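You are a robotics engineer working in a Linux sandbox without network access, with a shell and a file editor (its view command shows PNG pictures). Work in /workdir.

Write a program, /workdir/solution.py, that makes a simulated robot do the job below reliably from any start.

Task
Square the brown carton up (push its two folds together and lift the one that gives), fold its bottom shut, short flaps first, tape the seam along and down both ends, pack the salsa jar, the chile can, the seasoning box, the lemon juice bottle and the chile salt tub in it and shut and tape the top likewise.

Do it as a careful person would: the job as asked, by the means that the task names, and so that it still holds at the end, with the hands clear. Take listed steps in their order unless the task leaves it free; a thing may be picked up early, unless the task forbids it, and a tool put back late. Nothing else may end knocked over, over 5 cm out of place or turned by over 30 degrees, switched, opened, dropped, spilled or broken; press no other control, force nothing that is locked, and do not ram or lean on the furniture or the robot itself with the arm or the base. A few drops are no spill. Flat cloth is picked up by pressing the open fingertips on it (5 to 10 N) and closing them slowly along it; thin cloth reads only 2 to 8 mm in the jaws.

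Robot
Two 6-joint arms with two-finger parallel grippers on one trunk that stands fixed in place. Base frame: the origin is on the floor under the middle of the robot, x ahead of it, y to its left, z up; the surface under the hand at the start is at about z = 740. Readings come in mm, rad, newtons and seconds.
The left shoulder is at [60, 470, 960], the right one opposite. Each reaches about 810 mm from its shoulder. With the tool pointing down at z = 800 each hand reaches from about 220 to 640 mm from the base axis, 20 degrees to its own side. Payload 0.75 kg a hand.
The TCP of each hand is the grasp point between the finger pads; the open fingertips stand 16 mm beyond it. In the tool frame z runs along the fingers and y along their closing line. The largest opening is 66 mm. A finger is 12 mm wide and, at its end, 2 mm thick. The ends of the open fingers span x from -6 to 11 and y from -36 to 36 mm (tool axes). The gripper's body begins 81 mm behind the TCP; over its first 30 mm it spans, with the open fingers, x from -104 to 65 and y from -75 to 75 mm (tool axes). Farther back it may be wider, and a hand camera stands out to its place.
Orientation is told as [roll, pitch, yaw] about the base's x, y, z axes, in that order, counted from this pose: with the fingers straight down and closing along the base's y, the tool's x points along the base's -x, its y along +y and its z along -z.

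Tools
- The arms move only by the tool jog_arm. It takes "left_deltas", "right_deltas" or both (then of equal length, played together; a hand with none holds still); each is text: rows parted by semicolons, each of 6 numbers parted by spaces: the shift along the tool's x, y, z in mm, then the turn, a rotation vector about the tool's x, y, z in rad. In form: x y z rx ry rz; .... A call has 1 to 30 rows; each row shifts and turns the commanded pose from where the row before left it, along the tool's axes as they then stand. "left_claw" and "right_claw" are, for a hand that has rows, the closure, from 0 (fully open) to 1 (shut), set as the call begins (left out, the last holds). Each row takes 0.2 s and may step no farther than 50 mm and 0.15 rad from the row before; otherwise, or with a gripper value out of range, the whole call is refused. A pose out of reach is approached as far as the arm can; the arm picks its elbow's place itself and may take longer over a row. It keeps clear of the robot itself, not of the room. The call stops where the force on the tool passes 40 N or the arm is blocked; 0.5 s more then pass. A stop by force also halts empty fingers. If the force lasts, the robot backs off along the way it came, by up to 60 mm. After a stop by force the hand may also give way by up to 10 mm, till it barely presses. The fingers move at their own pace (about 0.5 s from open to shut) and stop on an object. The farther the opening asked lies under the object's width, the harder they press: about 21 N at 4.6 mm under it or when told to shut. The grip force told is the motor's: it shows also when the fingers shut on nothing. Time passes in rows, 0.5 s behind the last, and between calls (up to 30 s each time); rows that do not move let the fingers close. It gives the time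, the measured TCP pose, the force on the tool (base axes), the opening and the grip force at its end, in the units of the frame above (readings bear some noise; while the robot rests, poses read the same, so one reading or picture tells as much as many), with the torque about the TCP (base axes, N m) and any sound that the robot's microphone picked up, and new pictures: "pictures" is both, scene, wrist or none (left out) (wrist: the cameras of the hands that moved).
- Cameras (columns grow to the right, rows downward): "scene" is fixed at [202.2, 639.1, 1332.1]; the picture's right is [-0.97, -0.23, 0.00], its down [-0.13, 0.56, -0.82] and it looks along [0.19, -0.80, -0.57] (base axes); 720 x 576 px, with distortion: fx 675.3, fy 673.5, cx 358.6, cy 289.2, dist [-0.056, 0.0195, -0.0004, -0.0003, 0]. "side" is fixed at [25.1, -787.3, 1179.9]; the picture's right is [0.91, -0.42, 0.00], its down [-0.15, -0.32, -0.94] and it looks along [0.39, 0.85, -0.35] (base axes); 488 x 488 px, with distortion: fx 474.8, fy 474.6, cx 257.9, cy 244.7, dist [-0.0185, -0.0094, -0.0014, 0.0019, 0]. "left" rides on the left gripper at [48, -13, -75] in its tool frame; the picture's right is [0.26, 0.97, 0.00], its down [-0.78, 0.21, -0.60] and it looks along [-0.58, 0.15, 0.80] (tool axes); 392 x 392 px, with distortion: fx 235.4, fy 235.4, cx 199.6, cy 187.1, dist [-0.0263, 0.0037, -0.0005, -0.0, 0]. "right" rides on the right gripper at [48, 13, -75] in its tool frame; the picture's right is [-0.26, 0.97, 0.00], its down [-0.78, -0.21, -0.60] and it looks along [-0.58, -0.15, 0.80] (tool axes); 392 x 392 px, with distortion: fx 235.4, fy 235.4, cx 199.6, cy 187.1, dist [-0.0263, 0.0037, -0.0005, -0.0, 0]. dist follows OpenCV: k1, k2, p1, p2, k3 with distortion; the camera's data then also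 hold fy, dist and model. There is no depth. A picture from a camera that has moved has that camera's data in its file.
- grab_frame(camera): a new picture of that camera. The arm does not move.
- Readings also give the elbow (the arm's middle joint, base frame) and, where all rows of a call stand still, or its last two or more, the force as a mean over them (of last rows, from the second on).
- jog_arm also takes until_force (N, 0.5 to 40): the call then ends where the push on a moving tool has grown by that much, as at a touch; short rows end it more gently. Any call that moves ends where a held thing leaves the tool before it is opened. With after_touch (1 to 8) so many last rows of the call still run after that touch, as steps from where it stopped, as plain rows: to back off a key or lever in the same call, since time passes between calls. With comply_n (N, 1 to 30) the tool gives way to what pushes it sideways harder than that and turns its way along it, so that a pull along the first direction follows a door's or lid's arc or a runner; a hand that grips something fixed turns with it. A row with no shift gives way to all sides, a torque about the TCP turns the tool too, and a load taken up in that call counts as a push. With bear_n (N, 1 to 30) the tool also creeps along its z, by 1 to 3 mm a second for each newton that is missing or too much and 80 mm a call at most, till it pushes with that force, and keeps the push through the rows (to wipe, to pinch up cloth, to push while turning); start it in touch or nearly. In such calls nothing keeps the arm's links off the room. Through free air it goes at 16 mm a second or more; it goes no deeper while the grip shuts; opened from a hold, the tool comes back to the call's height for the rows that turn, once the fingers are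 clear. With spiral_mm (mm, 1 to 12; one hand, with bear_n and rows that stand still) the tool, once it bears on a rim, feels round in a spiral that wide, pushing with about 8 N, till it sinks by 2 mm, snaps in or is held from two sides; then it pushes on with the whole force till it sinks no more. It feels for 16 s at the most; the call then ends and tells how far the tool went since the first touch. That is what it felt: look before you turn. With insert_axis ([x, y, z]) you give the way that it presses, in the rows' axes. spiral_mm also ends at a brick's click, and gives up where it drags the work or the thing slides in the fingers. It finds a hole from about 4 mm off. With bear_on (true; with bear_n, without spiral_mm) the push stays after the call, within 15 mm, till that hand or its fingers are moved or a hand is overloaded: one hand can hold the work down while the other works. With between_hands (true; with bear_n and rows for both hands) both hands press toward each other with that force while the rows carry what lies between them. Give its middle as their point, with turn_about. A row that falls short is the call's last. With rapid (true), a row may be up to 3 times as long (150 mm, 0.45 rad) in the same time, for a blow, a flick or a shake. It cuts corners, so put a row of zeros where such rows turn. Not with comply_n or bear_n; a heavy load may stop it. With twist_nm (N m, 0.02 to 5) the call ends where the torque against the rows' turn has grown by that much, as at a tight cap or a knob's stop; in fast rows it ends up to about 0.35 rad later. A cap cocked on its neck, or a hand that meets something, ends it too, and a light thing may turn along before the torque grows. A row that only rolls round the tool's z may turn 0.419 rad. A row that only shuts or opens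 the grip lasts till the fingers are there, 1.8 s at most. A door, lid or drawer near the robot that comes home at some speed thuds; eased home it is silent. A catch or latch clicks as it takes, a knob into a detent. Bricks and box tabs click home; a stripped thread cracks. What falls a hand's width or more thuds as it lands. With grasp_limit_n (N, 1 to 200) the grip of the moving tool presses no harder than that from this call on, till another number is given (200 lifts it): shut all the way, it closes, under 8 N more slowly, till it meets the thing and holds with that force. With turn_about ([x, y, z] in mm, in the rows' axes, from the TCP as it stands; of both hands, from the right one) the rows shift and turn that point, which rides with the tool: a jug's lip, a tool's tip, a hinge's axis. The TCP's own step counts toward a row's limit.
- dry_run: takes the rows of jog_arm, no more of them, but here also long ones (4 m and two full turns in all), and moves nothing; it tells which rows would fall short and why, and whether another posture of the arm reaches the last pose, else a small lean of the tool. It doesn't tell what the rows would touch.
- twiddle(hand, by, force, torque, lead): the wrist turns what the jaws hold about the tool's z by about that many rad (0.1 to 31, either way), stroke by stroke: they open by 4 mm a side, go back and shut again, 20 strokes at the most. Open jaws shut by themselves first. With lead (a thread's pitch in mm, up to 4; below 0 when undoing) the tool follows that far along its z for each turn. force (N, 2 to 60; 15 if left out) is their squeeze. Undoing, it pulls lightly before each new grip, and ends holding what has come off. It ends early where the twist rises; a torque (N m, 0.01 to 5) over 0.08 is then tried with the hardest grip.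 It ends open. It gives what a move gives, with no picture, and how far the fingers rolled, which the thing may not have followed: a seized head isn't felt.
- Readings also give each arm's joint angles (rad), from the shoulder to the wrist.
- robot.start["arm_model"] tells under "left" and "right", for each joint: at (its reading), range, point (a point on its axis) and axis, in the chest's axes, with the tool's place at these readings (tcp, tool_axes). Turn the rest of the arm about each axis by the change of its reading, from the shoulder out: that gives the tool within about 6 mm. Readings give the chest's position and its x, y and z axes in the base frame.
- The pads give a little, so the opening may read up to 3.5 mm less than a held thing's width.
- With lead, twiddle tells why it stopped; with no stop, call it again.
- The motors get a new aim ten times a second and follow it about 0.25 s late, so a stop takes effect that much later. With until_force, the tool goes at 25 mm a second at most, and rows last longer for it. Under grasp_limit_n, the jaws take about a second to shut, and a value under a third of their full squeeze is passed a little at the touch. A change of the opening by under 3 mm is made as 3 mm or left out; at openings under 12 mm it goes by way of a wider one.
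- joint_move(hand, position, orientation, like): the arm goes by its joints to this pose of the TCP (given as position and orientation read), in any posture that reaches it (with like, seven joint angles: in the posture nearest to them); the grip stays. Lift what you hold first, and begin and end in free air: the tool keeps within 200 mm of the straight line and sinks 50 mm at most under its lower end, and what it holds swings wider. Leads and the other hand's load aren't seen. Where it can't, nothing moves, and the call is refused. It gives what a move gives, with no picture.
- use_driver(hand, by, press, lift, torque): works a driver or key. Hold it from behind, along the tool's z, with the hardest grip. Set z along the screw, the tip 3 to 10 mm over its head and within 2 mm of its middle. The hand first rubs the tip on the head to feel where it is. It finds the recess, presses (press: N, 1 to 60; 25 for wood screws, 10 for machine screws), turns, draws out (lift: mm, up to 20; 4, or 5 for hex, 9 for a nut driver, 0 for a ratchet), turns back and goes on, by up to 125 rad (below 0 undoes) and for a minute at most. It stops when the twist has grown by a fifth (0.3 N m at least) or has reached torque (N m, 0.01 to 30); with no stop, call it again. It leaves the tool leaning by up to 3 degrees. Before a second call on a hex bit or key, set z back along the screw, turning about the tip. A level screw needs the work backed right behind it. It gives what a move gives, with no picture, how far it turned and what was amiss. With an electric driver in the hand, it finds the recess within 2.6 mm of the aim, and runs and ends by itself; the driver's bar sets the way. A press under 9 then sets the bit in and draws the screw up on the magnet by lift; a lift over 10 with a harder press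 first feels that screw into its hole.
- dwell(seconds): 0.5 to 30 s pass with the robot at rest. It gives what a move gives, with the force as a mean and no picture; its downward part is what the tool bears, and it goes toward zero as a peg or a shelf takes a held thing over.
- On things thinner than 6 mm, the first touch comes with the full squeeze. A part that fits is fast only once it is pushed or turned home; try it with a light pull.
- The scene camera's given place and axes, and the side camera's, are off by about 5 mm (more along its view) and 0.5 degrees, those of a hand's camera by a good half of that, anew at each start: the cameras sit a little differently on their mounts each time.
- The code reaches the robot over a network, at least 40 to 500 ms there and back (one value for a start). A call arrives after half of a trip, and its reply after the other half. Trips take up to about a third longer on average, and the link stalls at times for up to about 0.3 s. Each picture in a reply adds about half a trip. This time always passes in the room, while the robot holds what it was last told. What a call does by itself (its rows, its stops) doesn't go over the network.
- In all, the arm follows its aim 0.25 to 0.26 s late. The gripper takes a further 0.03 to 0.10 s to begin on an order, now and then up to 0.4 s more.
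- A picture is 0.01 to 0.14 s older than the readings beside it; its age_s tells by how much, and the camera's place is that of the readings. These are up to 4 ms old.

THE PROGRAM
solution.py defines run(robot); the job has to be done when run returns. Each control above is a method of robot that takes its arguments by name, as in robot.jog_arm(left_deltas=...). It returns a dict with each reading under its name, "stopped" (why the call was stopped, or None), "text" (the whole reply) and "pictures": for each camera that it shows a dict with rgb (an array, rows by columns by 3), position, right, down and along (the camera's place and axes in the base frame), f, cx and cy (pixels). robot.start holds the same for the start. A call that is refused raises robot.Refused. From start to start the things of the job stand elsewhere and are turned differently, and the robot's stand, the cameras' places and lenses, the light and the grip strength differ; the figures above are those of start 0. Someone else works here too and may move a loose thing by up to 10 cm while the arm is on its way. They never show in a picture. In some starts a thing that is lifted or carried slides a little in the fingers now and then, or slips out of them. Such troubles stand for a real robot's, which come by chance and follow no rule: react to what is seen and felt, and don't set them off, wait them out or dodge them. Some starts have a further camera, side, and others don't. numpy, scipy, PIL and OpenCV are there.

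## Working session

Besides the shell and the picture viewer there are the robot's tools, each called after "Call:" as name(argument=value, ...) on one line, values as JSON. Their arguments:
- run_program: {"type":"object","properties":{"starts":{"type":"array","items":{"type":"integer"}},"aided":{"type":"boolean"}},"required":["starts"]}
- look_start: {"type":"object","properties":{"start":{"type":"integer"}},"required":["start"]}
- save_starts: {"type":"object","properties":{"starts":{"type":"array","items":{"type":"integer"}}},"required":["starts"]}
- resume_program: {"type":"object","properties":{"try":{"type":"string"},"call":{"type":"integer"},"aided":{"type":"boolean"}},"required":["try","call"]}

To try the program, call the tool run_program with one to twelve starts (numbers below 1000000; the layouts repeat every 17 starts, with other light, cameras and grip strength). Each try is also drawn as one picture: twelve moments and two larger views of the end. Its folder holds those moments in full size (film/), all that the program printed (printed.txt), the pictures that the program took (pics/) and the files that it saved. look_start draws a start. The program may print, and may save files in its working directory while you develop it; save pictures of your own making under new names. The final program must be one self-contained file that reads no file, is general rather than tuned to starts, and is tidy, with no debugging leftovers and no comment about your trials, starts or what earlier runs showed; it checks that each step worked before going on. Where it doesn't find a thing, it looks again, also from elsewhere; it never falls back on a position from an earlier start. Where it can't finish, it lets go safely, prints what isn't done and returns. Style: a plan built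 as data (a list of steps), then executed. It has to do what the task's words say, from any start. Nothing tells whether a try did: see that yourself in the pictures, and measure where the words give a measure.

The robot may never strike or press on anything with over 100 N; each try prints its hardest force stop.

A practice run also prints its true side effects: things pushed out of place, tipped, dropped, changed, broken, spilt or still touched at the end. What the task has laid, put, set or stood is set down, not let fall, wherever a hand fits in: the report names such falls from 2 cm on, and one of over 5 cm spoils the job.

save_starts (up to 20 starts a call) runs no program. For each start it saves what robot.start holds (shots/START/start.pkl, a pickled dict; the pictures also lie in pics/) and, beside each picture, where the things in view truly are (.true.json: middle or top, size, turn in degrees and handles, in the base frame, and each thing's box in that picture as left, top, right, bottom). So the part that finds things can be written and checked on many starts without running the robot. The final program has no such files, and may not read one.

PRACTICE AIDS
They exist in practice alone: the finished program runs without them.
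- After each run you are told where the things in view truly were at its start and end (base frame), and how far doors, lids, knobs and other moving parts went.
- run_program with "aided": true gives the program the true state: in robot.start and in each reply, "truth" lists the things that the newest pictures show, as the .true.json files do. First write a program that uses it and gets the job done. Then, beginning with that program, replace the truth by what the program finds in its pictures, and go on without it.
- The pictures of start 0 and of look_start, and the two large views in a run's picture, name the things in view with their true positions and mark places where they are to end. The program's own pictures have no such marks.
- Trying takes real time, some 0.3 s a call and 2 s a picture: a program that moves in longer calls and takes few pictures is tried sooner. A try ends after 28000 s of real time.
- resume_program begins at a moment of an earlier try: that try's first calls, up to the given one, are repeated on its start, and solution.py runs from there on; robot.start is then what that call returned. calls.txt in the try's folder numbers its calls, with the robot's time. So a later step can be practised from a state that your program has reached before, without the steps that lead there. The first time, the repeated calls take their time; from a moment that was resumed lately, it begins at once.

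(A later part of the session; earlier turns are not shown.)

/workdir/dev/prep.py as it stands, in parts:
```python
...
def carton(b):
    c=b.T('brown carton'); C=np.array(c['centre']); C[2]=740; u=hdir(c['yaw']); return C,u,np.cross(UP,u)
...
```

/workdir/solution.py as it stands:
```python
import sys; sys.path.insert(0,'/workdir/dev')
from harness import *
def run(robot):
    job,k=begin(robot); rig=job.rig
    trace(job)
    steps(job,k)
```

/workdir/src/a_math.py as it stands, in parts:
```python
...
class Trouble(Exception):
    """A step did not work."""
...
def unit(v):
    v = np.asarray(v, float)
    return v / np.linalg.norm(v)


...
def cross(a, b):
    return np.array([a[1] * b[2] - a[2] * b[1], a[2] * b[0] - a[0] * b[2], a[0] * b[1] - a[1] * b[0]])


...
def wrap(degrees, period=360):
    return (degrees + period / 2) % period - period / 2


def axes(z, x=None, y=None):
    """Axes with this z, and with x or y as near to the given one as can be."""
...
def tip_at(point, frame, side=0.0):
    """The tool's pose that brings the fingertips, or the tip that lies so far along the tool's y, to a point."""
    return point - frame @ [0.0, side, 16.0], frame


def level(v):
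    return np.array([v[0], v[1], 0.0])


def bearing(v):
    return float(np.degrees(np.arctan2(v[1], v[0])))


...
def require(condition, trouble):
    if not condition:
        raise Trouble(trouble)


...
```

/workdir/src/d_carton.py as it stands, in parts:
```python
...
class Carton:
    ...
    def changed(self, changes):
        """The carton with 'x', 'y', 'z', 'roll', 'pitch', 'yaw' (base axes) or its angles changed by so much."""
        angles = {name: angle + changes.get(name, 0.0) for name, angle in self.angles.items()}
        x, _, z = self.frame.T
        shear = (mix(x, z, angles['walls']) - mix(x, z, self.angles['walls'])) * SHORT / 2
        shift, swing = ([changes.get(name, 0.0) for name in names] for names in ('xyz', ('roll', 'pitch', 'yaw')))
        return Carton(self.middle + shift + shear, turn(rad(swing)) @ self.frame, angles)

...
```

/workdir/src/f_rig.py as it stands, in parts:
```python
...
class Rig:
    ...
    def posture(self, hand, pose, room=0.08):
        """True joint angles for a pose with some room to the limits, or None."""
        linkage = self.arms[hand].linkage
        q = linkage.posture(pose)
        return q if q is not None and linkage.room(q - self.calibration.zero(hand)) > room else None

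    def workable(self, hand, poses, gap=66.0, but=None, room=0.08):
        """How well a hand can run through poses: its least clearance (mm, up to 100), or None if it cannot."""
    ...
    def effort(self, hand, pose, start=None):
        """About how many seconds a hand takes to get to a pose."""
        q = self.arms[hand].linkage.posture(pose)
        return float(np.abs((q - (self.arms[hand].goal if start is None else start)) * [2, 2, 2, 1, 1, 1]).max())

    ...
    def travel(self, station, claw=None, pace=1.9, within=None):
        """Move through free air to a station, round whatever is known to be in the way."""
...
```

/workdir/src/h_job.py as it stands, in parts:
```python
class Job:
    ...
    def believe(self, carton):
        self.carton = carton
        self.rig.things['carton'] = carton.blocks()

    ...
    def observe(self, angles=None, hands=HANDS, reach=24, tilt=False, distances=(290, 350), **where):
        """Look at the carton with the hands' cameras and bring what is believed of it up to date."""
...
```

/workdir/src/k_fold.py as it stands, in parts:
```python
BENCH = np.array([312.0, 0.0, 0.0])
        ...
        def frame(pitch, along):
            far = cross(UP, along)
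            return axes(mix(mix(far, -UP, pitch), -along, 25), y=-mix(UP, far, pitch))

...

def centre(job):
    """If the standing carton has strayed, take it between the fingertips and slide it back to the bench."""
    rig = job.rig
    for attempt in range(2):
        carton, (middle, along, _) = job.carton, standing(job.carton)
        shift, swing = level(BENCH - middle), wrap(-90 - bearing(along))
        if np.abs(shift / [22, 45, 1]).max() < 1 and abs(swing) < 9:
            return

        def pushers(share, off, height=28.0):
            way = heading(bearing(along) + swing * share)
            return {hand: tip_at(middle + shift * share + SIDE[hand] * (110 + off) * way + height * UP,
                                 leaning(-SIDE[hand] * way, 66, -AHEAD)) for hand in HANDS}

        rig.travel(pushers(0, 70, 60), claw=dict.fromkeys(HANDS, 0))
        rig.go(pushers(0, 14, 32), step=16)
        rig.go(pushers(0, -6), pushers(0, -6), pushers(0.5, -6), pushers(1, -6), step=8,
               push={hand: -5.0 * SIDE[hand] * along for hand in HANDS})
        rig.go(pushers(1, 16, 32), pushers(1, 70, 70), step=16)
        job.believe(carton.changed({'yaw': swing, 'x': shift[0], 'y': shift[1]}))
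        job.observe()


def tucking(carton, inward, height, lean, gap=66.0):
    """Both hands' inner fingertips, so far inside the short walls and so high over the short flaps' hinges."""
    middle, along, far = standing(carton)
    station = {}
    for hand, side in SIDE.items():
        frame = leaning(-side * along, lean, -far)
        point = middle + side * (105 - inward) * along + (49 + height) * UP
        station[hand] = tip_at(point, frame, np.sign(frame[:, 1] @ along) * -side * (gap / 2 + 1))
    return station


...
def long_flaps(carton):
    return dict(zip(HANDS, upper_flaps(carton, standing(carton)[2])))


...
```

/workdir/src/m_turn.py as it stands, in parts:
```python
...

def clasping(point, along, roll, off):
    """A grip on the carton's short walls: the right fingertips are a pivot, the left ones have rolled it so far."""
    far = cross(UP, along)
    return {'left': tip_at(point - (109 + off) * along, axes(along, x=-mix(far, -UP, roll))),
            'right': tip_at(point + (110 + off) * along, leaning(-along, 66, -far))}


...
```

```bash
cd /workdir && cat src/d_carton.py dev/harness.py dev/try.py; grep -n "1020\|1021\|101[0-9]\." runs/101_start7/calls.txt | cut -c1-150
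```

```text
CARD = 3.7
LONG, SHORT = 210.0, 140.0
WALLS = ('front', 'right', 'back', 'left')
FLAPS = [f'{wall} {end}' for end in ('bottom', 'top') for wall in WALLS]
LEDGE_PLATE = (LEDGE.middle[None], LEDGE.frame[None], LEDGE.half[None])


class Carton:
    """The carton as twelve plates.

    Its own axes: x along the front wall to the right, y toward the top flaps, z from the front wall to the back.
    Its origin is the middle of the tube. Angles are in degrees: 'walls' is 90 when squared, a flap 90 when shut.
    """

    def __init__(self, middle, frame, angles):
        self.middle, self.frame, self.angles = np.array(middle, float), frame, {**dict.fromkeys(FLAPS, 0.0), **angles}

    def changed(self, changes):
        """The carton with 'x', 'y', 'z', 'roll', 'pitch', 'yaw' (base axes) or its angles changed by so much."""
        angles = {name: angle + changes.get(name, 0.0) for name, angle in self.angles.items()}
        x, _, z = self.frame.T
        shear = (mix(x, z, angles['walls']) - mix(x, z, self.angles['walls'])) * SHORT / 2
        shift, swing = ([changes.get(name, 0.0) for name in names] for names in ('xyz', ('roll', 'pitch', 'yaw')))
        return Carton(self.middle + shift + shear, turn(rad(swing)) @ self.frame, angles)

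    def set(self, angles):
        return self.changed({name: angle - self.angles[name] for name, angle in angles.items()})

    def blocks(self):
        return [Block(middle, half, frame) for middle, frame, half in zip(*self.plates())]

    def plates(self):
        """Middles, axes (along the hinge, away from it, outward) and half sizes of walls and flaps."""
        x, y, z = self.frame.T
        slant = mix(x, z, self.angles['walls'])
        middles, frames, halves = [], [], []
        for along, length, offset in ((x, LONG, -slant * SHORT / 2), (slant, SHORT, x * LONG / 2),
                                      (-x, LONG, slant * SHORT / 2), (-slant, SHORT, -x * LONG / 2)):
            out = -cross(along, y)
            middles.append(self.middle + offset + out * CARD / 2)
            frames.append(np.column_stack([along, y, out]))
            halves.append((length / 2, 53.0 if length == LONG else 49.0, CARD / 2))
        for k, name in enumerate(FLAPS):
            along, _, out = frames[k % 4].T
            way = y if k >= 4 else -y
            angle = self.angles[name]
            away = mix(way, -out, angle)
            middles.append(middles[k % 4] + way * halves[k % 4][1] + away * 35.5)
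            frames.append(np.column_stack([along, away, mix(out, way, angle)]))
            halves.append((halves[k % 4][0] - 3.0, 35.0, CARD / 2))
        return np.array(middles), np.array(frames), np.array(halves)


def flat_carton(middle, yaw):
    along = heading(yaw)
    height = TABLE_Z + CARD + SHORT / 2 * np.sin(rad(2.0))
    return Carton(level(middle) + height * UP, axes(UP, x=along), {'walls': 2.0})


def hidden(points, eye, plates, shrink=0.4):
    """Which points lie behind a plate, seen from the eye."""
    middles, frames, halves = plates
    start = np.einsum('pij,pni->pnj', frames, points[None] - middles[:, None])
    ray = np.einsum('pij,pi->pj', frames, eye - middles)[:, None] - start
    ray[np.abs(ray) < 1e-9] = 1e-9
    half = (halves - shrink)[:, None]
    a, b = (-half - start) / ray, (half - start) / ray
    enter, leave = np.minimum(a, b).max(-1), np.maximum(a, b).min(-1)
    return ((enter < leave) & (leave > 0) & (enter < 1)).any(0)


class Outline:
    """Points on the edges of the carton that one picture shows."""

    def __init__(self, picture, pose, plates, spacing=9.0, whole=False):
        middles, frames, halves = plates
        index, local, along, inward, hinge = [], [], [], [], []
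        for k, half in enumerate(halves):
            eye = (pose[0] - middles[k]) @ frames[k]
            face = np.sign(eye[2])
            for axis, sign in itertools.product((0, 1), (-1, 1)):
                joined = k < 4 or (axis == 1 and sign < 0)
                if k < 4 and axis == 1:
                    continue
                count = max(3, int(2 * half[1 - axis] / spacing))
                points = np.zeros((count, 3))
                points[:, axis] = sign * half[axis]
                points[:, 1 - axis] = np.linspace(-1, 1, count) * (half[1 - axis] - 4)
                rim_shows = sign * eye[axis] > half[axis]
                points[:, 2] = half[2] * (-face if rim_shows and not joined else face)
                index += [k] * count
                local.append(points)
                along += [np.eye(3)[1 - axis]] * count
                inward += [-sign * np.eye(3)[axis]] * count
                hinge += [joined] * count
        self.index, self.local, self.hinge = np.array(index), np.vstack(local), np.array(hinge)
        points = self.points(plates)
        pixels, depth = picture.project(points, pose)
        tangent, inner = (picture.project(points + np.einsum('nij,nj->ni', frames[self.index], np.array(way)), pose)[0]
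                          - pixels for way in (along, inward))
        length = np.linalg.norm(tangent, axis=1)
        keep = picture.shows(pixels, depth) & ~hidden(points, pose[0], LEDGE_PLATE, -4.0)
        keep = whole | keep & (length > 0.25 * picture.focal[0] / np.maximum(depth, 1))
        keep[keep] = ~hidden(points[keep], pose[0], plates)
        self.along = np.einsum('nij,nj->ni', frames[self.index], np.array(along))[keep]
        self.index, self.local, self.hinge = self.index[keep], self.local[keep], self.hinge[keep]
        self.pixels, self.tangent = pixels[keep], tangent[keep] / length[keep, None]
        self.normal = self.tangent[:, ::-1] * [1, -1]
        self.normal *= np.where((self.normal * inner[keep]).sum(1) > 0, -1, 1)[:, None]
        self.picture = picture

    def points(self, plates):
        return plates[0][self.index] + np.einsum('nij,nj->ni', plates[1][self.index], self.local)

    def response(self, reach):
        """How much the picture looks like an edge of card at each whole pixel across each point (0 to 1)."""
        picture = self.picture
        steps = np.arange(-reach - 3, reach + 4)
        grid = self.pixels[:, None] + steps[None, :, None] * self.normal[:, None]
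        tones = sum(picture.sample(picture.tones, grid + shift * self.tangent[:, None]) for shift in (-3, -1, 1, 3)) / 4
        jump = (tones[:, 4:-2] - tones[:, 2:-4]) * [1.0, 2.5, 1.0]
        edge = np.linalg.norm(jump, axis=-1)
        light = tones[..., 0]
        crease = np.maximum(np.minimum(light[:, :-6], light[:, 6:]) - light[:, 3:-3], 0)
        strength = np.where(self.hinge[:, None], np.maximum(edge, 2.5 * crease), edge)
        card = (tones[:, :-6, 1] + tones[:, :-6, 2] > 0.15) | (tones[:, :-6, 0] > 5.3)
        seen = picture.shows(grid[:, 3:-3], np.full(strength.shape, 100.0))
        return strength ** 2 / (strength ** 2 + 0.07 ** 2) * card * seen, strength

    def match(self, sigma):
        """Where the edges are found (pixels along the normals) and how sure that is."""
        reach = int(np.ceil(2.5 * sigma)) + 1
        score, strength = self.response(reach)
        offsets = np.arange(-reach, reach + 1)
        peak = np.zeros(score.shape, bool)
        peak[:, 1:-1] = (strength[:, 1:-1] >= strength[:, :-2]) & (strength[:, 1:-1] > strength[:, 2:])
        score = score * peak
        best = np.clip((score * np.exp(-0.5 * (offsets / (1.5 * sigma)) ** 2)).argmax(1), 1, 2 * reach - 1)
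        rows = np.arange(len(best))
        a, b, c = (strength[rows, best + k] for k in (-1, 0, 1))
        return offsets[best] + np.clip(0.5 * (a - c) / np.minimum(a - 2 * b + c, -1e-6), -0.5, 0.5), score[rows, best]
"""dev runner: runs PLAN steps, saves the job after each step for resumes, logs truth"""
import sys,types,pickle,glob,time,resource,traceback,os
import numpy as np
resource.setrlimit(resource.RLIMIT_CPU,(900,900))
B=types.ModuleType('built'); sys.modules['built']=B
for _f in sorted(glob.glob('/workdir/src/*.py')): exec(compile(open(_f).read(),_f,'exec'),B.__dict__)
globals().update({k:v for k,v in B.__dict__.items() if not k.startswith('__')})
np.set_printoptions(precision=1,suppress=True,linewidth=220)
f0=lambda a:','.join('%.0f'%x for x in np.ravel(a))
class Proxy:
    def __init__(s,robot): s.robot=robot; s.start=s.last=robot.start; s.Refused=robot.Refused; s.T={}; s.fresh={}; s.log=[]
    def __getattr__(s,n):
        if n.startswith('__'): raise AttributeError(n)
        def call(**k):
            r=getattr(s.robot,n)(**k); s.last=r if 'time_s' in r else s.last
            if n=='grab_frame': s.fresh={t['name']:t for t in r.get('truth') or []}; s.T.update(s.fresh)
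            if r.get('stopped'): print('  STOP',r['time_s'],r['stopped'][:150])
            for l in r.get('text','').split('\n'):
                if ('heard' in l and l.replace('rip','').replace('snap','').strip(' ,')!='heard:') or 'short' in l: print('  ',r['time_s'],l[:150])
            s.log.append((n,k,{a:b for a,b in r.items() if a not in('pictures','text')})); return r
        return call
SEEN=[]; _pic=B.Rig.picture
def _keep(s,camera): p=_pic(s,camera); p.time=s.robot.last['time_s']; p.truth=dict(s.robot.fresh); p.pose=s.calibration.camera(p); SEEN.append(p); return p
B.Rig.picture=_keep
def key(r): return np.r_[r['time_s']/1.5,np.r_[r['left_joint angles'],r['right_joint angles']]/.01]
def save(job,k):
    P=job.rig.robot; job.rig.robot=None
    if type(P.robot).__name__!='Fake':
        pickle.dump((job,k,P.T),open('job_%07.1f.pkl'%P.last['time_s'],'wb')); np.save('job_%07.1f.npy'%P.last['time_s'],key(P.last)); pickle.dump(P.log,open('log.pkl','wb')); pickle.dump(SEEN,open('seen_%07.1f.pkl'%P.last['time_s'],'wb')); SEEN.clear()
    job.rig.robot=P
B.Picture.__getstate__=lambda s:{k:v for k,v in s.__dict__.items() if k!='tones'}
def _set(s,d):
    s.__dict__.update(d); l=np.log(cv2.GaussianBlur(s.rgb.astype(np.float32),(0,0),0.8)+10); s.tones=np.dstack([l.mean(-1),l[...,0]-l[...,1],l[...,1]-l[...,2]])
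B.Picture.__setstate__=_set
def load(run,t=None):
    fs=sorted(glob.glob(f'/workdir/runs/{run}*/job_*.pkl')); f=fs[-1] if t is None else min(fs,key=lambda f:abs(float(f[-11:-4])-t))
    return pickle.load(open(f,'rb'))
B.Arm.cargo=[]; B.Arm.point=np.zeros(3)
def begin(robot):
    P=Proxy(robot)
    if 'job' in vars(robot): job,k,P.T=robot.job
    elif robot.start['time_s']==0: return B.Job(P),0
    else:
        d,f=min((np.abs(np.load(f)-key(robot.start)).max(),f) for f in sorted(glob.glob('/workdir/runs/*/job_*.npy'))[::-1]); print('state',f[14:],'%.1f'%d); assert d<2
        job,k,P.T=pickle.load(open(f[:-3]+'pkl','rb'))
    for t in B.groceries(): g=job.groceries[t.name]; g.grip,g.depth,g.parts=t.grip,t.depth,t.parts
    job.rig.robot=P; job.rig.note(robot.start); return job,k
def truth(job,tag='',cam=None):
    P=job.rig.robot
    if cam: P.grab_frame(camera=cam)
    T=P.fresh; c=T.get('brown carton'); o=f"{tag} t={P.last['time_s']:.0f} "
    if c: o+=f"C {f0(c['centre'])} y{c['yaw']:.0f} t{c['tilt']} "
    w=[180-t['now'] if 'back' in n else t['now'] for n,t in T.items() if n.endswith('wall')]
    if w: o+='a=%.0f'%w[0]
    o+=''.join(f" {''.join(x[0] for x in n.split()[2:4]).upper()}={t['now']:.0f}" for n,t in sorted(T.items()) if 'flap' in n and abs(t['now'])>2.5 and not('bottom' in n and c and c['centre'][2]<815 and t['now']>85))
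    if c and c['centre'][2]>785 and c['centre'][2]<815:
        for n in job.groceries:
            t=T.get(n)
            if t and norm(level(np.array(t['centre'])-c['centre']))<150: o+=f" {n.split()[-1]} {f0(t['centre'])}"+(f" t{t['tilt']}" if t.get('tilt',0)>2 else '')
    for h in getattr(job,'watch',()):
        a=job.arms[h]
        if a.pose[0][2]<1010: o+=f" |{h[0]} tip {f0(a.tip())} d{f0(a.target[0]-a.pose[0])} F{f0(a.force)} g{a.gap:.0f}"
    print(o)
def belief(job):
    c=job.carton
    if c is not None: print('   belief C',f0(c.plates()[0][0]),'y%.0f'%bearing(c.frame[:,0]),'up',c.frame[2].round(2),'a=%.0f'%c.angles['walls'],' '.join(f"{''.join(x[0] for x in n.split()).upper()}={a:.0f}" for n,a in sorted(c.angles.items()) if n!='walls' and abs(a)>2.5))
def steps(job,k,last=99):
    P=job.rig.robot
    for i in range(k,min(last+1,len(B.PLAN))):
        name,fn,*a=B.PLAN[i]; c0=time.process_time(); t0=P.last['time_s']
        try: fn(job,*a)
        except Exception: print('FAILED',i,name); print(''.join(l[:150].strip()+' / ' for l in traceback.format_exc().splitlines()[3:] if '^^' not in l and '~~' not in l and 'a_math' not in l).replace('File "/workdir/src/','')); save(job,i); truth(job,'','scene'); belief(job); return False
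        P.grab_frame(camera='scene'); save(job,i+1); truth(job,f"== {i} {name} ({P.last['time_s']-t0:.0f}s, cpu {time.process_time()-c0:.0f}) t={P.last['time_s']}"); belief(job)
    return True
def trace(job,hands='lr',cam='scene'):
    "truth after every Rig.go"
    go=B.Rig.go; job.watch=[h for h in HANDS if h[0] in hands]
    def g(s,*a,**k):
        r=go(s,*a,**k); truth(job,'  L%d'%[f.lineno for f in traceback.extract_stack() if 'f_rig' not in f.filename][-2],cam); return r
    B.Rig.go=g
def gun_truth(job):
    P=job.rig.robot; g=P.fresh.get('red tape gun')
    if not g or not g.get('handles'): return None
    c=np.array(g['centre']); d=np.array(g['handles'][0])-c; p,R=job.arms['right'].pose
    z=-R[:,0]; e=unit(-d); z=unit(z-e*(z@e)); f=np.cross(z,e); a=np.arctan2(16.9,93.8)
    x=e*np.cos(a)-f*np.sin(a); Rg=np.column_stack([x,np.cross(z,x),z]); return c+Rg@[141.5,-50.5,0],Rg
def gun_st(job,tag,cam='scene'):
    P=job.rig.robot; r=P.grab_frame(camera=cam); G=gun_truth(job); a=job.arms['right']; p,R=a.pose; T=P.T
    from PIL import Image; Image.fromarray(r['pictures'][cam]['rgb']).save(tag+'.png')
    Mt=(np.array(T['brown carton']['centre'])+T['brown carton back wall']['centre'])/2; ut=heading(T['brown carton']['yaw']); ut*=-np.sign(ut[1])
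    M,u,v=B.standing(job.carton); o,F=job.gun.hold; d=p+R@(o+F@B.GUN_ROLLER)-M
    s=f"{tag} t={P.last['time_s']:.0f} bel {f0([d@u,d@v,d[2]-55])}"
    if G: d=G[0]-Mt; s+=f" true {f0([d@ut,d@cross(UP,ut),d[2]-55])} n{np.degrees(np.arctan2(-G[1][2,1],-G[1][2,0])):.0f}"
    s+=f" M {f0(Mt)} y{T['brown carton']['yaw']:.0f} "+' '.join(f"{t['now']:.0f}" for n,t in sorted(T.items()) if 'flap' in n and abs(t['now'])>5 and ('front' in n or 'back' in n))
    job.gerr=(G[0]-Mt)-(p+R@(o+F@B.GUN_ROLLER)-M) if G else np.zeros(3)
    print(s,'d',f0(a.target[0]-p),'F',f0(a.force),'g%.1f'%a.gap,[(n,t.get('centre'),t.get('size')) for n,t in P.fresh.items() if 'tape' in n and 'gun' not in n] or '')
"""kinematic dry run of solution.py from a saved job: python3 dev/try.py RUN [TIME]"""
exec(open('/workdir/dev/fk.py').read())
sys.path.insert(0,'/workdir'); os.chdir('/tmp')
run=sys.argv[1]; J=load(run,float(sys.argv[2]) if len(sys.argv)>2 else None); n=int(glob.glob(f'/workdir/runs/{run}*')[0].split('start')[1])
import solution
B.Job.observe=lambda s,*a,**k:types.SimpleNamespace(pictures=[]); B.taped=lambda *a:True; B.Thing.find=lambda *a,**k:True; B.measure_gun=lambda *a:1999; solution.gun_st=lambda *a:0
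B.Job.locate=lambda s,*a,**k:types.SimpleNamespace(score=lambda:1,counts=np.ones(1)*999,carton=s.carton)
_j=Fake.jog_arm
def jog(s,**k):
    g={h:s.r[h+'_finger_gap'] for h in HANDS}; _j(s,**k); job=J[0]
    for h in HANDS:
        if k.get(h+'_claw')==1:
            a=job.arms[h]
            if a.cargo or 'grasp_limit_n' in k: s.r[h+'_finger_gap']=g[h]
            for t in [job.gun,*job.groceries.values()]:
                if t.name in job.rig.things and min(b.distance(a.target[0]) for b in t.blocks())<3: s.r[h+'_finger_gap']=t.grip
    return dict(s.r)
Fake.jog_arm=jog
solution.run(Fake(n,J))
610:610 1010.8 s jog_arm
611:611 1011.1 s grab_frame
612:612 1012.5 s jog_arm
613:613 1014.1 s jog_arm
614:614 1014.6 s grab_frame
615:615 1015.1 s grab_frame
616:616 1017.4 s jog_arm
617:617 1017.8 s grab_frame
618:618 1018.3 s grab_frame
619:619 1020.7 s jog_arm
620:620 1021.1 s grab_frame
621:621 1021.9 s grab_frame
```

```bash
cd /workdir && grep -n "def leaning" -A6 src/*.py && python3 - <<'E'
import re
p='src/k_fold.py'; s=open(p).read()
a=s.index('def centre(job)'); b=s.index('def tucking')
new='''def straddling(carton, corner, style, off, rise=0.0):
    """Open fingertips on either side of an upright corner of the carton, so far off it."""
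    lean, camera = style
    along = unit(level(carton.frame[:, 0]))
    sides = np.array([along, cross(UP, along)])
    out = corner @ sides / np.sqrt(2)
    point = carton.middle + (corner * [108.7, 73.7]) @ sides + (off - 24) * out + (24 + rise) * UP
    return tip_at(point, axes(mix(-UP, -out, lean), x=camera * out))


def slide(job, swing):
    """Cage the standing carton by two opposite corners, slide it to the bench and turn it by so many degrees."""
    rig, shift = job.rig, level(BENCH - job.carton.middle)
    stages = [job.carton.changed({'yaw': swing * share, 'x': shift[0] * share, 'y': shift[1] * share}) for share in np.linspace(0, 1, 7)]
    shut = min(job.carton.angles[flap] for flap in long_flaps(job.carton).values()) > 70

    def way(corner, style):
        first, last = stages[0], stages[-1]
        return ([straddling(first, corner, style, 45, 45), straddling(first, corner, style, 14)]
                + [straddling(stage, corner, style, -4) for stage in stages]
                + [straddling(last, corner, style, 14), straddling(last, corner, style, 45, 45)])

    def best_way(hand, corner):
        ways = [way(corner, style) for style in itertools.product((28, 40) if shut else (50, 60), (-1, 1))]
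        rooms = [min(rig.workable(hand, poses, 54, ['carton']) or -100, 25) - rig.effort(hand, poses[0]) / 2
                 if rig.posture(hand, poses[0]) is not None else -100 for poses in ways]
        return max(rooms), ways[int(np.argmax(rooms))]

    choices = []
    for corner in np.array(list(itertools.product((-1, 1), repeat=2))):
        leftward = straddling(stages[3], corner, (0, 1), 0)[0][1] - stages[3].middle[1]
        if leftward > 45:
            (left, first), (right, second) = best_way('left', corner), best_way('right', -corner)
            choices.append((min(left, right) + leftward / 20, [dict(zip(HANDS, poses)) for poses in zip(first, second)]))
    room, stations = max(choices, key=lambda choice: choice[0])
    require(room > -10, 'the corners of the carton are out of reach')
    rig.travel(stations[0], claw=dict.fromkeys(HANDS, 54))
    rig.go(stations[1], step=14)
    rig.go(stations[2], *stations[2:-2], step=9)
    rig.go(*stations[-2:], step=16)
    job.believe(stages[-1])
    job.observe()


def centre(job, end=None):
    """Bring the standing carton to the bench with its seam across, and with a given end or the nearest at the right."""
    end = end or -np.sign(job.carton.frame[1, 0])
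    for attempt in range(6):
        swing = wrap(-90 - bearing(end * job.carton.frame[:, 0]))
        if np.abs((BENCH - job.carton.middle)[:2] / [25, 45]).max() < 1 and abs(swing) < 9:
            return
        slide(job, swing if abs(swing) < 110 else swing % 360 / 2 if abs(swing) > 150 else swing / 2)
    raise Trouble('the carton could not be slid into place')


def turn_round(job):
    """Turn the standing carton until its other end is at the right."""
    centre(job, np.sign(job.carton.frame[1, 0]))


'''
open(p,'w').write(s[:a]+new+s[b:])
p='src/m_turn.py'; s=open(p).read()
open('dev/old_spin.py','w').write(s[:s.index('def clasping')])
open(p,'w').write(s[s.index('def clasping'):])
E
timeout 300 python3 dev/try.py 101 1020.7 2>&1 | cut -c1-220 | head -30
```

```text
src/j_square.py:7:def leaning(toward, lean, x):
src/j_square.py-8-    """Tool axes whose fingers point down and so many degrees toward a side."""
src/j_square.py-9-    return axes(mix(-UP, toward, lean), x=x)
src/j_square.py-10-
src/j_square.py-11-
src/j_square.py-12-def pressing(middle, along, height):
src/j_square.py-13-    """Both hands' shut fingertips on the flat carton, where it lies on the table."""
  L89 t=5  |l tip 357,94,819 d3,0,2 F1,-1,1 g54 |r tip 211,-96,820 d-3,1,1 F1,1,1 g54
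  L90 t=12  |l tip 225,58,821 d1,0,0 F1,-1,1 g54 |r tip 400,-61,820 d-2,3,1 F1,1,1 g54
  L91 t=14  |l tip 190,97,867 d2,-3,-1 F1,-1,1 g54 |r tip 434,-98,872 d-3,4,-6 F1,1,1 g54
  L89 t=25  |l tip 414,62,818 d3,-0,3 F1,-1,1 g54 |r tip 211,-57,825 d-4,-5,-4 F1,1,1 g54
  L90 t=32  |l tip 257,88,821 d1,1,-0 F1,-1,1 g54 |r tip 371,-88,824 d-5,-0,-3 F1,1,1 g54
  L91 t=34  |l tip 221,126,868 d2,-2,-2 F1,-1,1 g54 |r tip 406,-123,874 d-5,0,-8 F1,1,1 g54
== 25 turn the carton round (34s, cpu 0) t=34.4 t=34  |l tip 221,126,868 d2,-2,-2 F1,-1,1 g54 |r tip 406,-123,874 d-5,0,-8 F1,1,1 g54
   belief C 384,2,797 y-90 up [ 0.  1. -0.] a=89 BB=90 BT=90 FB=90 FT=90 LB=91 LT=82 RB=92 RT=87
  L48 t=40  |l tip 221,126,868 d2,-2,-2 F1,-1,1 g54 |r tip 254,-311,798 d1,1,2 F1,1,1 g66
  L50 t=44  |l tip 221,126,868 d2,-2,-2 F1,-1,1 g54 |r tip 255,-310,752 d0,0,0 F1,1,1 g66
  L72 t=50  |l tip 221,126,868 d2,-2,-2 F1,-1,1 g54 |r tip 358,-302,973 d-4,1,-4 F1,1,1 g20
  L73 t=52  |l tip 221,126,868 d2,-2,-2 F1,-1,1 g54
  L223 t=69  |l tip 311,74,881 d1,-2,2 F1,-1,1 g66
  L224 t=71  |l tip 304,82,835 d7,-10,22 F1,-1,1 g66
  L149 t=74  |l tip 304,82,835 d7,-10,22 F1,-1,1 g66
  L124 t=78  |l tip 304,82,835 d7,-10,22 F1,-1,1 g66
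  L124 t=79  |l tip 304,82,835 d7,-10,22 F1,-1,1 g66
  L124 t=82  |l tip 304,82,835 d7,-10,22 F1,-1,1 g66
  L124 t=85  |l tip 304,82,835 d7,-10,22 F1,-1,1 g66
  L124 t=88  |l tip 304,82,835 d7,-10,22 F1,-1,1 g66
  L124 t=90  |l tip 304,82,835 d7,-10,22 F1,-1,1 g66
  L124 t=93  |l tip 304,82,835 d7,-10,22 F1,-1,1 g66
  L124 t=96  |l tip 304,82,835 d7,-10,22 F1,-1,1 g66 |r tip 316,-334,971 d2,-0,-0 F1,1,1 g20
  L124 t=98  |l tip 304,82,835 d7,-10,22 F1,-1,1 g66 |r tip 310,-306,947 d5,-7,-3 F1,1,1 g20
  L124 t=100  |l tip 304,82,835 d7,-10,22 F1,-1,1 g66 |r tip 315,-294,944 d4,-7,-2 F1,1,1 g20
  L124 t=102  |l tip 304,82,835 d7,-10,22 F1,-1,1 g66 |r tip 314,-294,931 d4,-7,-2 F1,1,1 g20
  L124 t=105  |l tip 304,82,835 d7,-10,22 F1,-1,1 g66 |r tip 318,-253,991 d2,-4,-4 F1,1,1 g20
  L124 t=110  |l tip 304,82,835 d7,-10,22 F1,-1,1 g66
  L162 t=113  |l tip 304,82,835 d7,-10,22 F1,-1,1 g66
  L191 t=115  |l tip 313,72,920 d-0,-0,-3 F1,-1,1 g66
```

Call:
resume_program(try="101_start7", call=619, aided=true)

```text
start 7: the program ran to its end; ended at 1545 s after 351 calls; force stops 0; side effects: none; picture: runs/102_start7/film.png
truly, at the start (base frame, mm): brown carton middle [315.0, 75.0, 742.0], turned -90.0 degrees; salsa jar middle [417.0, 287.0, 778.0], turned 28.0 degrees; brown carton inside top [268.0, 75.0, 813.0], turned -90.0 degrees; chile can middle [499.0, 32.0, 770.0], turned 83.0 degrees; seasoning box middle [526.0, 219.0, 779.0], turned 67.0 degrees; lemon juice bottle middle [474.0, -83.0, 782.0], turned -48.0 degrees; chile salt tub middle [490.0, -160.0, 781.0], turned -90.0 degrees; brown carton back wall middle [315.0, -65.0, 751.0], turned to 178.0 degrees (shut 90.0, open 0.0); brown carton back top flap middle [404.0, -65.0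, 751.0], turned to 0.0 degrees (shut 90.0, open 0.0); brown carton back bottom flap middle [226.0, -65.0, 751.0], turned to 0.0 degrees (shut 90.0, open 0.0); red tape gun middle [356.0, -283.0, 769.0], turned 5.0 degrees; brown carton front top flap middle [404.0, 75.0, 742.0], turned to 0.0 degrees (shut 90.0, open 0.0); brown carton left wall middle [315.0, 110.0, 748.0], turned to 2.0 degrees (shut 90.0, open 0.0); brown carton left top flap middle [400.0, 110.0, 748.0], turned to 0.0 degrees (shut 90.0, open 0.0); brown carton front bottom flap middle [226.0, 75.0, 742.0], turned to 0.0 degrees (shut 90.0, open 0.0); brown carton left bottom flap middle [230.0, 110.0, 748.0], turned to 0.0 degrees (shut 90.0, open 0.0)
truly, at the end (base frame, mm): brown carton middle [392.0, -2.0, 795.0], turned -95.0 degrees; brown carton left top flap middle [328.0, 72.0, 844.0], turned to 90.0 degrees (shut 90.0, open 0.0); brown carton back top flap middle [284.0, 2.0, 848.0], turned to 90.1 degrees (shut 90.0, open 0.0); brown carton front top flap middle [356.0, 1.0, 848.0], turned to 90.3 degrees (shut 90.0, open 0.0); brown carton right top flap middle [312.0, -69.0, 844.0], turned to 90.0 degrees (shut 90.0, open 0.0); red tape gun middle [353.0, -288.0, 769.0], turned 5.0 degrees; brown carton left wall middle [330.0, 108.0, 795.0], turned to 87.3 degrees (shut 90.0, open 0.0); brown carton right wall middle [310.0, -105.0, 795.0], turned to 87.3 degrees (shut 90.0, open 0.0); brown carton back wall middle [248.0, 5.0, 795.0], turned to 92.7 degrees (shut 90.0, open 0.0); press lever middle [399.0, -513.0, 751.0], turned -90.0 degrees; tall press post middle [230.0, -581.0, 790.0], turned -90.0 degrees; short press post middle [230.0, -629.0, 778.0], turned -90.0 degrees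; carton leaflet middle [669.0, 5.0, 873.0], turned -90.0 degrees
truly, parts that move: brown carton back wall turns from 90 (shut) to 0 (open) degrees: 178 at the start, 92.7 to 178 on the way, 92.7 at the end; brown carton back top flap turns from 90 (shut) to 0 (open) degrees: 0 at the start, -0.2 to 90.1 on the way, 90.1 at the end; brown carton back bottom flap turns from 90 (shut) to 0 (open) degrees: 0 at the start, 0 to 90.3 on the way, 90 at the end; brown carton front top flap turns from 90 (shut) to 0 (open) degrees: 0 at the start, 0 to 90.3 on the way, 90.3 at the end; brown carton left wall turns from 90 (shut) to 0 (open) degrees: 2 at the start, 2 to 87.3 on the way, 87.3 at the end; brown carton left top flap turns from 90 (shut) to 0 (open) degrees: 0 at the start, 0 to 97.2 on the way, 90 at the end; brown carton front bottom flap turns from 90 (shut) to 0 (open) degrees: 0 at the start, 0 to 90.2 on the way, 90 at the end; brown carton left bottom flap turns from 90 (shut) to 0 (open) degrees: 0 at the start, 0 to 90 on the way, 89.7 at the end
=90 RT=90 |l tip 312,77,851 d5,-6,6 F-4,7,21 g65
  L124 t=1485 C 392,-1,795 y-95 t90 a=87 BT=90 FT=90 LT=90 RT=90 |l tip 312,77,851 d5,-6,6 F-4,8,21 g65
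  L124 t=1488 C 392,-2,795 y-95 t90 a=87 BT=90 FT=90 LT=90 RT=90 |l tip 312,77,851 d5,-6,6 F-4,7,21 g65
  L124 t=1492 C 392,-2,795 y-95 t90 a=87 BT=90 FT=90 LT=90 RT=90 |l tip 313,77,851 d5,-6,6 F-4,8,21 g65
  L124 t=1494 C 392,-2,795 y-95 t90 a=87 BT=90 FT=90 LT=90 RT=90 |l tip 313,77,851 d5,-6,6 F-3,8,21 g65
  L124 t=1497 C 392,-2,795 y-95 t90 a=87 BT=90 FT=90 LT=90 RT=90 |l tip 313,77,851 d5,-6,6 F-5,8,21 g65
  L124 t=1500 C 392,-2,795 y-95 t90 a=87 BT=90 FT=90 LT=90 RT=90 |l tip 313,77,851 d5,-6,6 F-3,7,21 g65 |r tip 271,-342,974 d-2,13,-7 F1,0,0 g22
  L124 t=1503 C 392,-2,795 y-95 t90 a=87 BT=90 FT=90 LT=90 RT=90 |l tip 313,77,851 d5,-6,6 F-4,9,21 g65 |r tip 271,-319,945 d-1,11,-4 F0,-8,2 g23
  L124 t=1505 C 392,-2,795 y-95 t90 a=87 BT=90 FT=90 LT=90 RT=90 |l tip 313,77,851 d5,-6,6 F-4,8,21 g65 |r tip 267,-322,942 d3,8,-5 F-2,4,-2 g23
  L124 t=1507 C 392,-2,795 y-95 t90 a=87 BT=90 FT=90 LT=90 RT=90 |l tip 313,77,851 d5,-6,6 F-4,8,20 g65 |r tip 269,-326,930 d2,9,-5 F1,0,-1 g23
  L124 t=1511 C 392,-2,795 y-95 t90 a=87 BT=90 FT=90 LT=90 RT=90 |l tip 313,77,851 d5,-6,6 F-4,8,20 g65 |r tip 277,-285,994 d-2,10,-12 F3,-2,-11 g23
  L124 t=1515 C 392,-2,795 y-95 t90 a=87 BT=90 FT=90 LT=90 RT=90 |l tip 313,77,851 d5,-6,6 F-5,7,21 g65
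  L162 t=1519 C 392,-2,795 y-95 t90 a=87 BT=90 FT=90 LT=90 RT=90 |l tip 313,77,851 d5,-6,6 F-4,7,21 g65
  L191 t=1521 C 392,-2,795 y-95 t90 a=87 BT=90 FT=90 LT=90 RT=90 |l tip 317,70,914 d0,0,3 F2,-0,-7 g66
  L91 t=1528 C 392,-2,795 y-95 t90 a=87 BT=90 FT=90 LT=90 RT=90 |l tip 317,69,916 d1,1,1 F2,-2,-5 g66 |r tip 372,-299,955 d0,-1,-7 F7,5,0 g22
  L92 t=1532 C 392,-2,795 y-95 t90 a=87 BT=90 FT=90 LT=90 RT=90 |l tip 317,69,917 d1,1,-0 F3,-2,-4 g66 |r tip 253,-313,794 d6,3,-3 F0,2,3 g22
  L93 t=1534 C 392,-2,795 y-95 t90 a=87 BT=90 FT=90 LT=90 RT=90 |l tip 317,69,917 d1,1,-0 F2,-2,-4 g66 |r tip 247,-314,765 d7,5,-4 F0,1,4 g22
  L97 t=1538 C 392,-2,795 y-95 t90 a=87 BT=90 FT=90 LT=90 RT=90 |l tip 317,69,918 d1,2,-1 F3,-2,-3 g66 |r tip 253,-309,849 d1,-1,-8 F-0,2,-6 g66
taped [74. 72. 74. 72. 73. 72. 73. 72. 72. 72. 70. 70. 71. 72. 72. 72. 70. 76. 61. 58. 59. 56. 52. 45.]
== 26 tape the other half of the top (463s, cpu 7) t=1543.9 t=1544 C 392,-2,795 y-95 t90 a=87 BT=90 FT=90 LT=90 RT=90
   belief C 382,-9,797 y-96 up [ 0.  1. -0.] a=89 BB=90 BT=90 FB=90 FT=90 LB=91 LT=82 RB=92 RT=87
```

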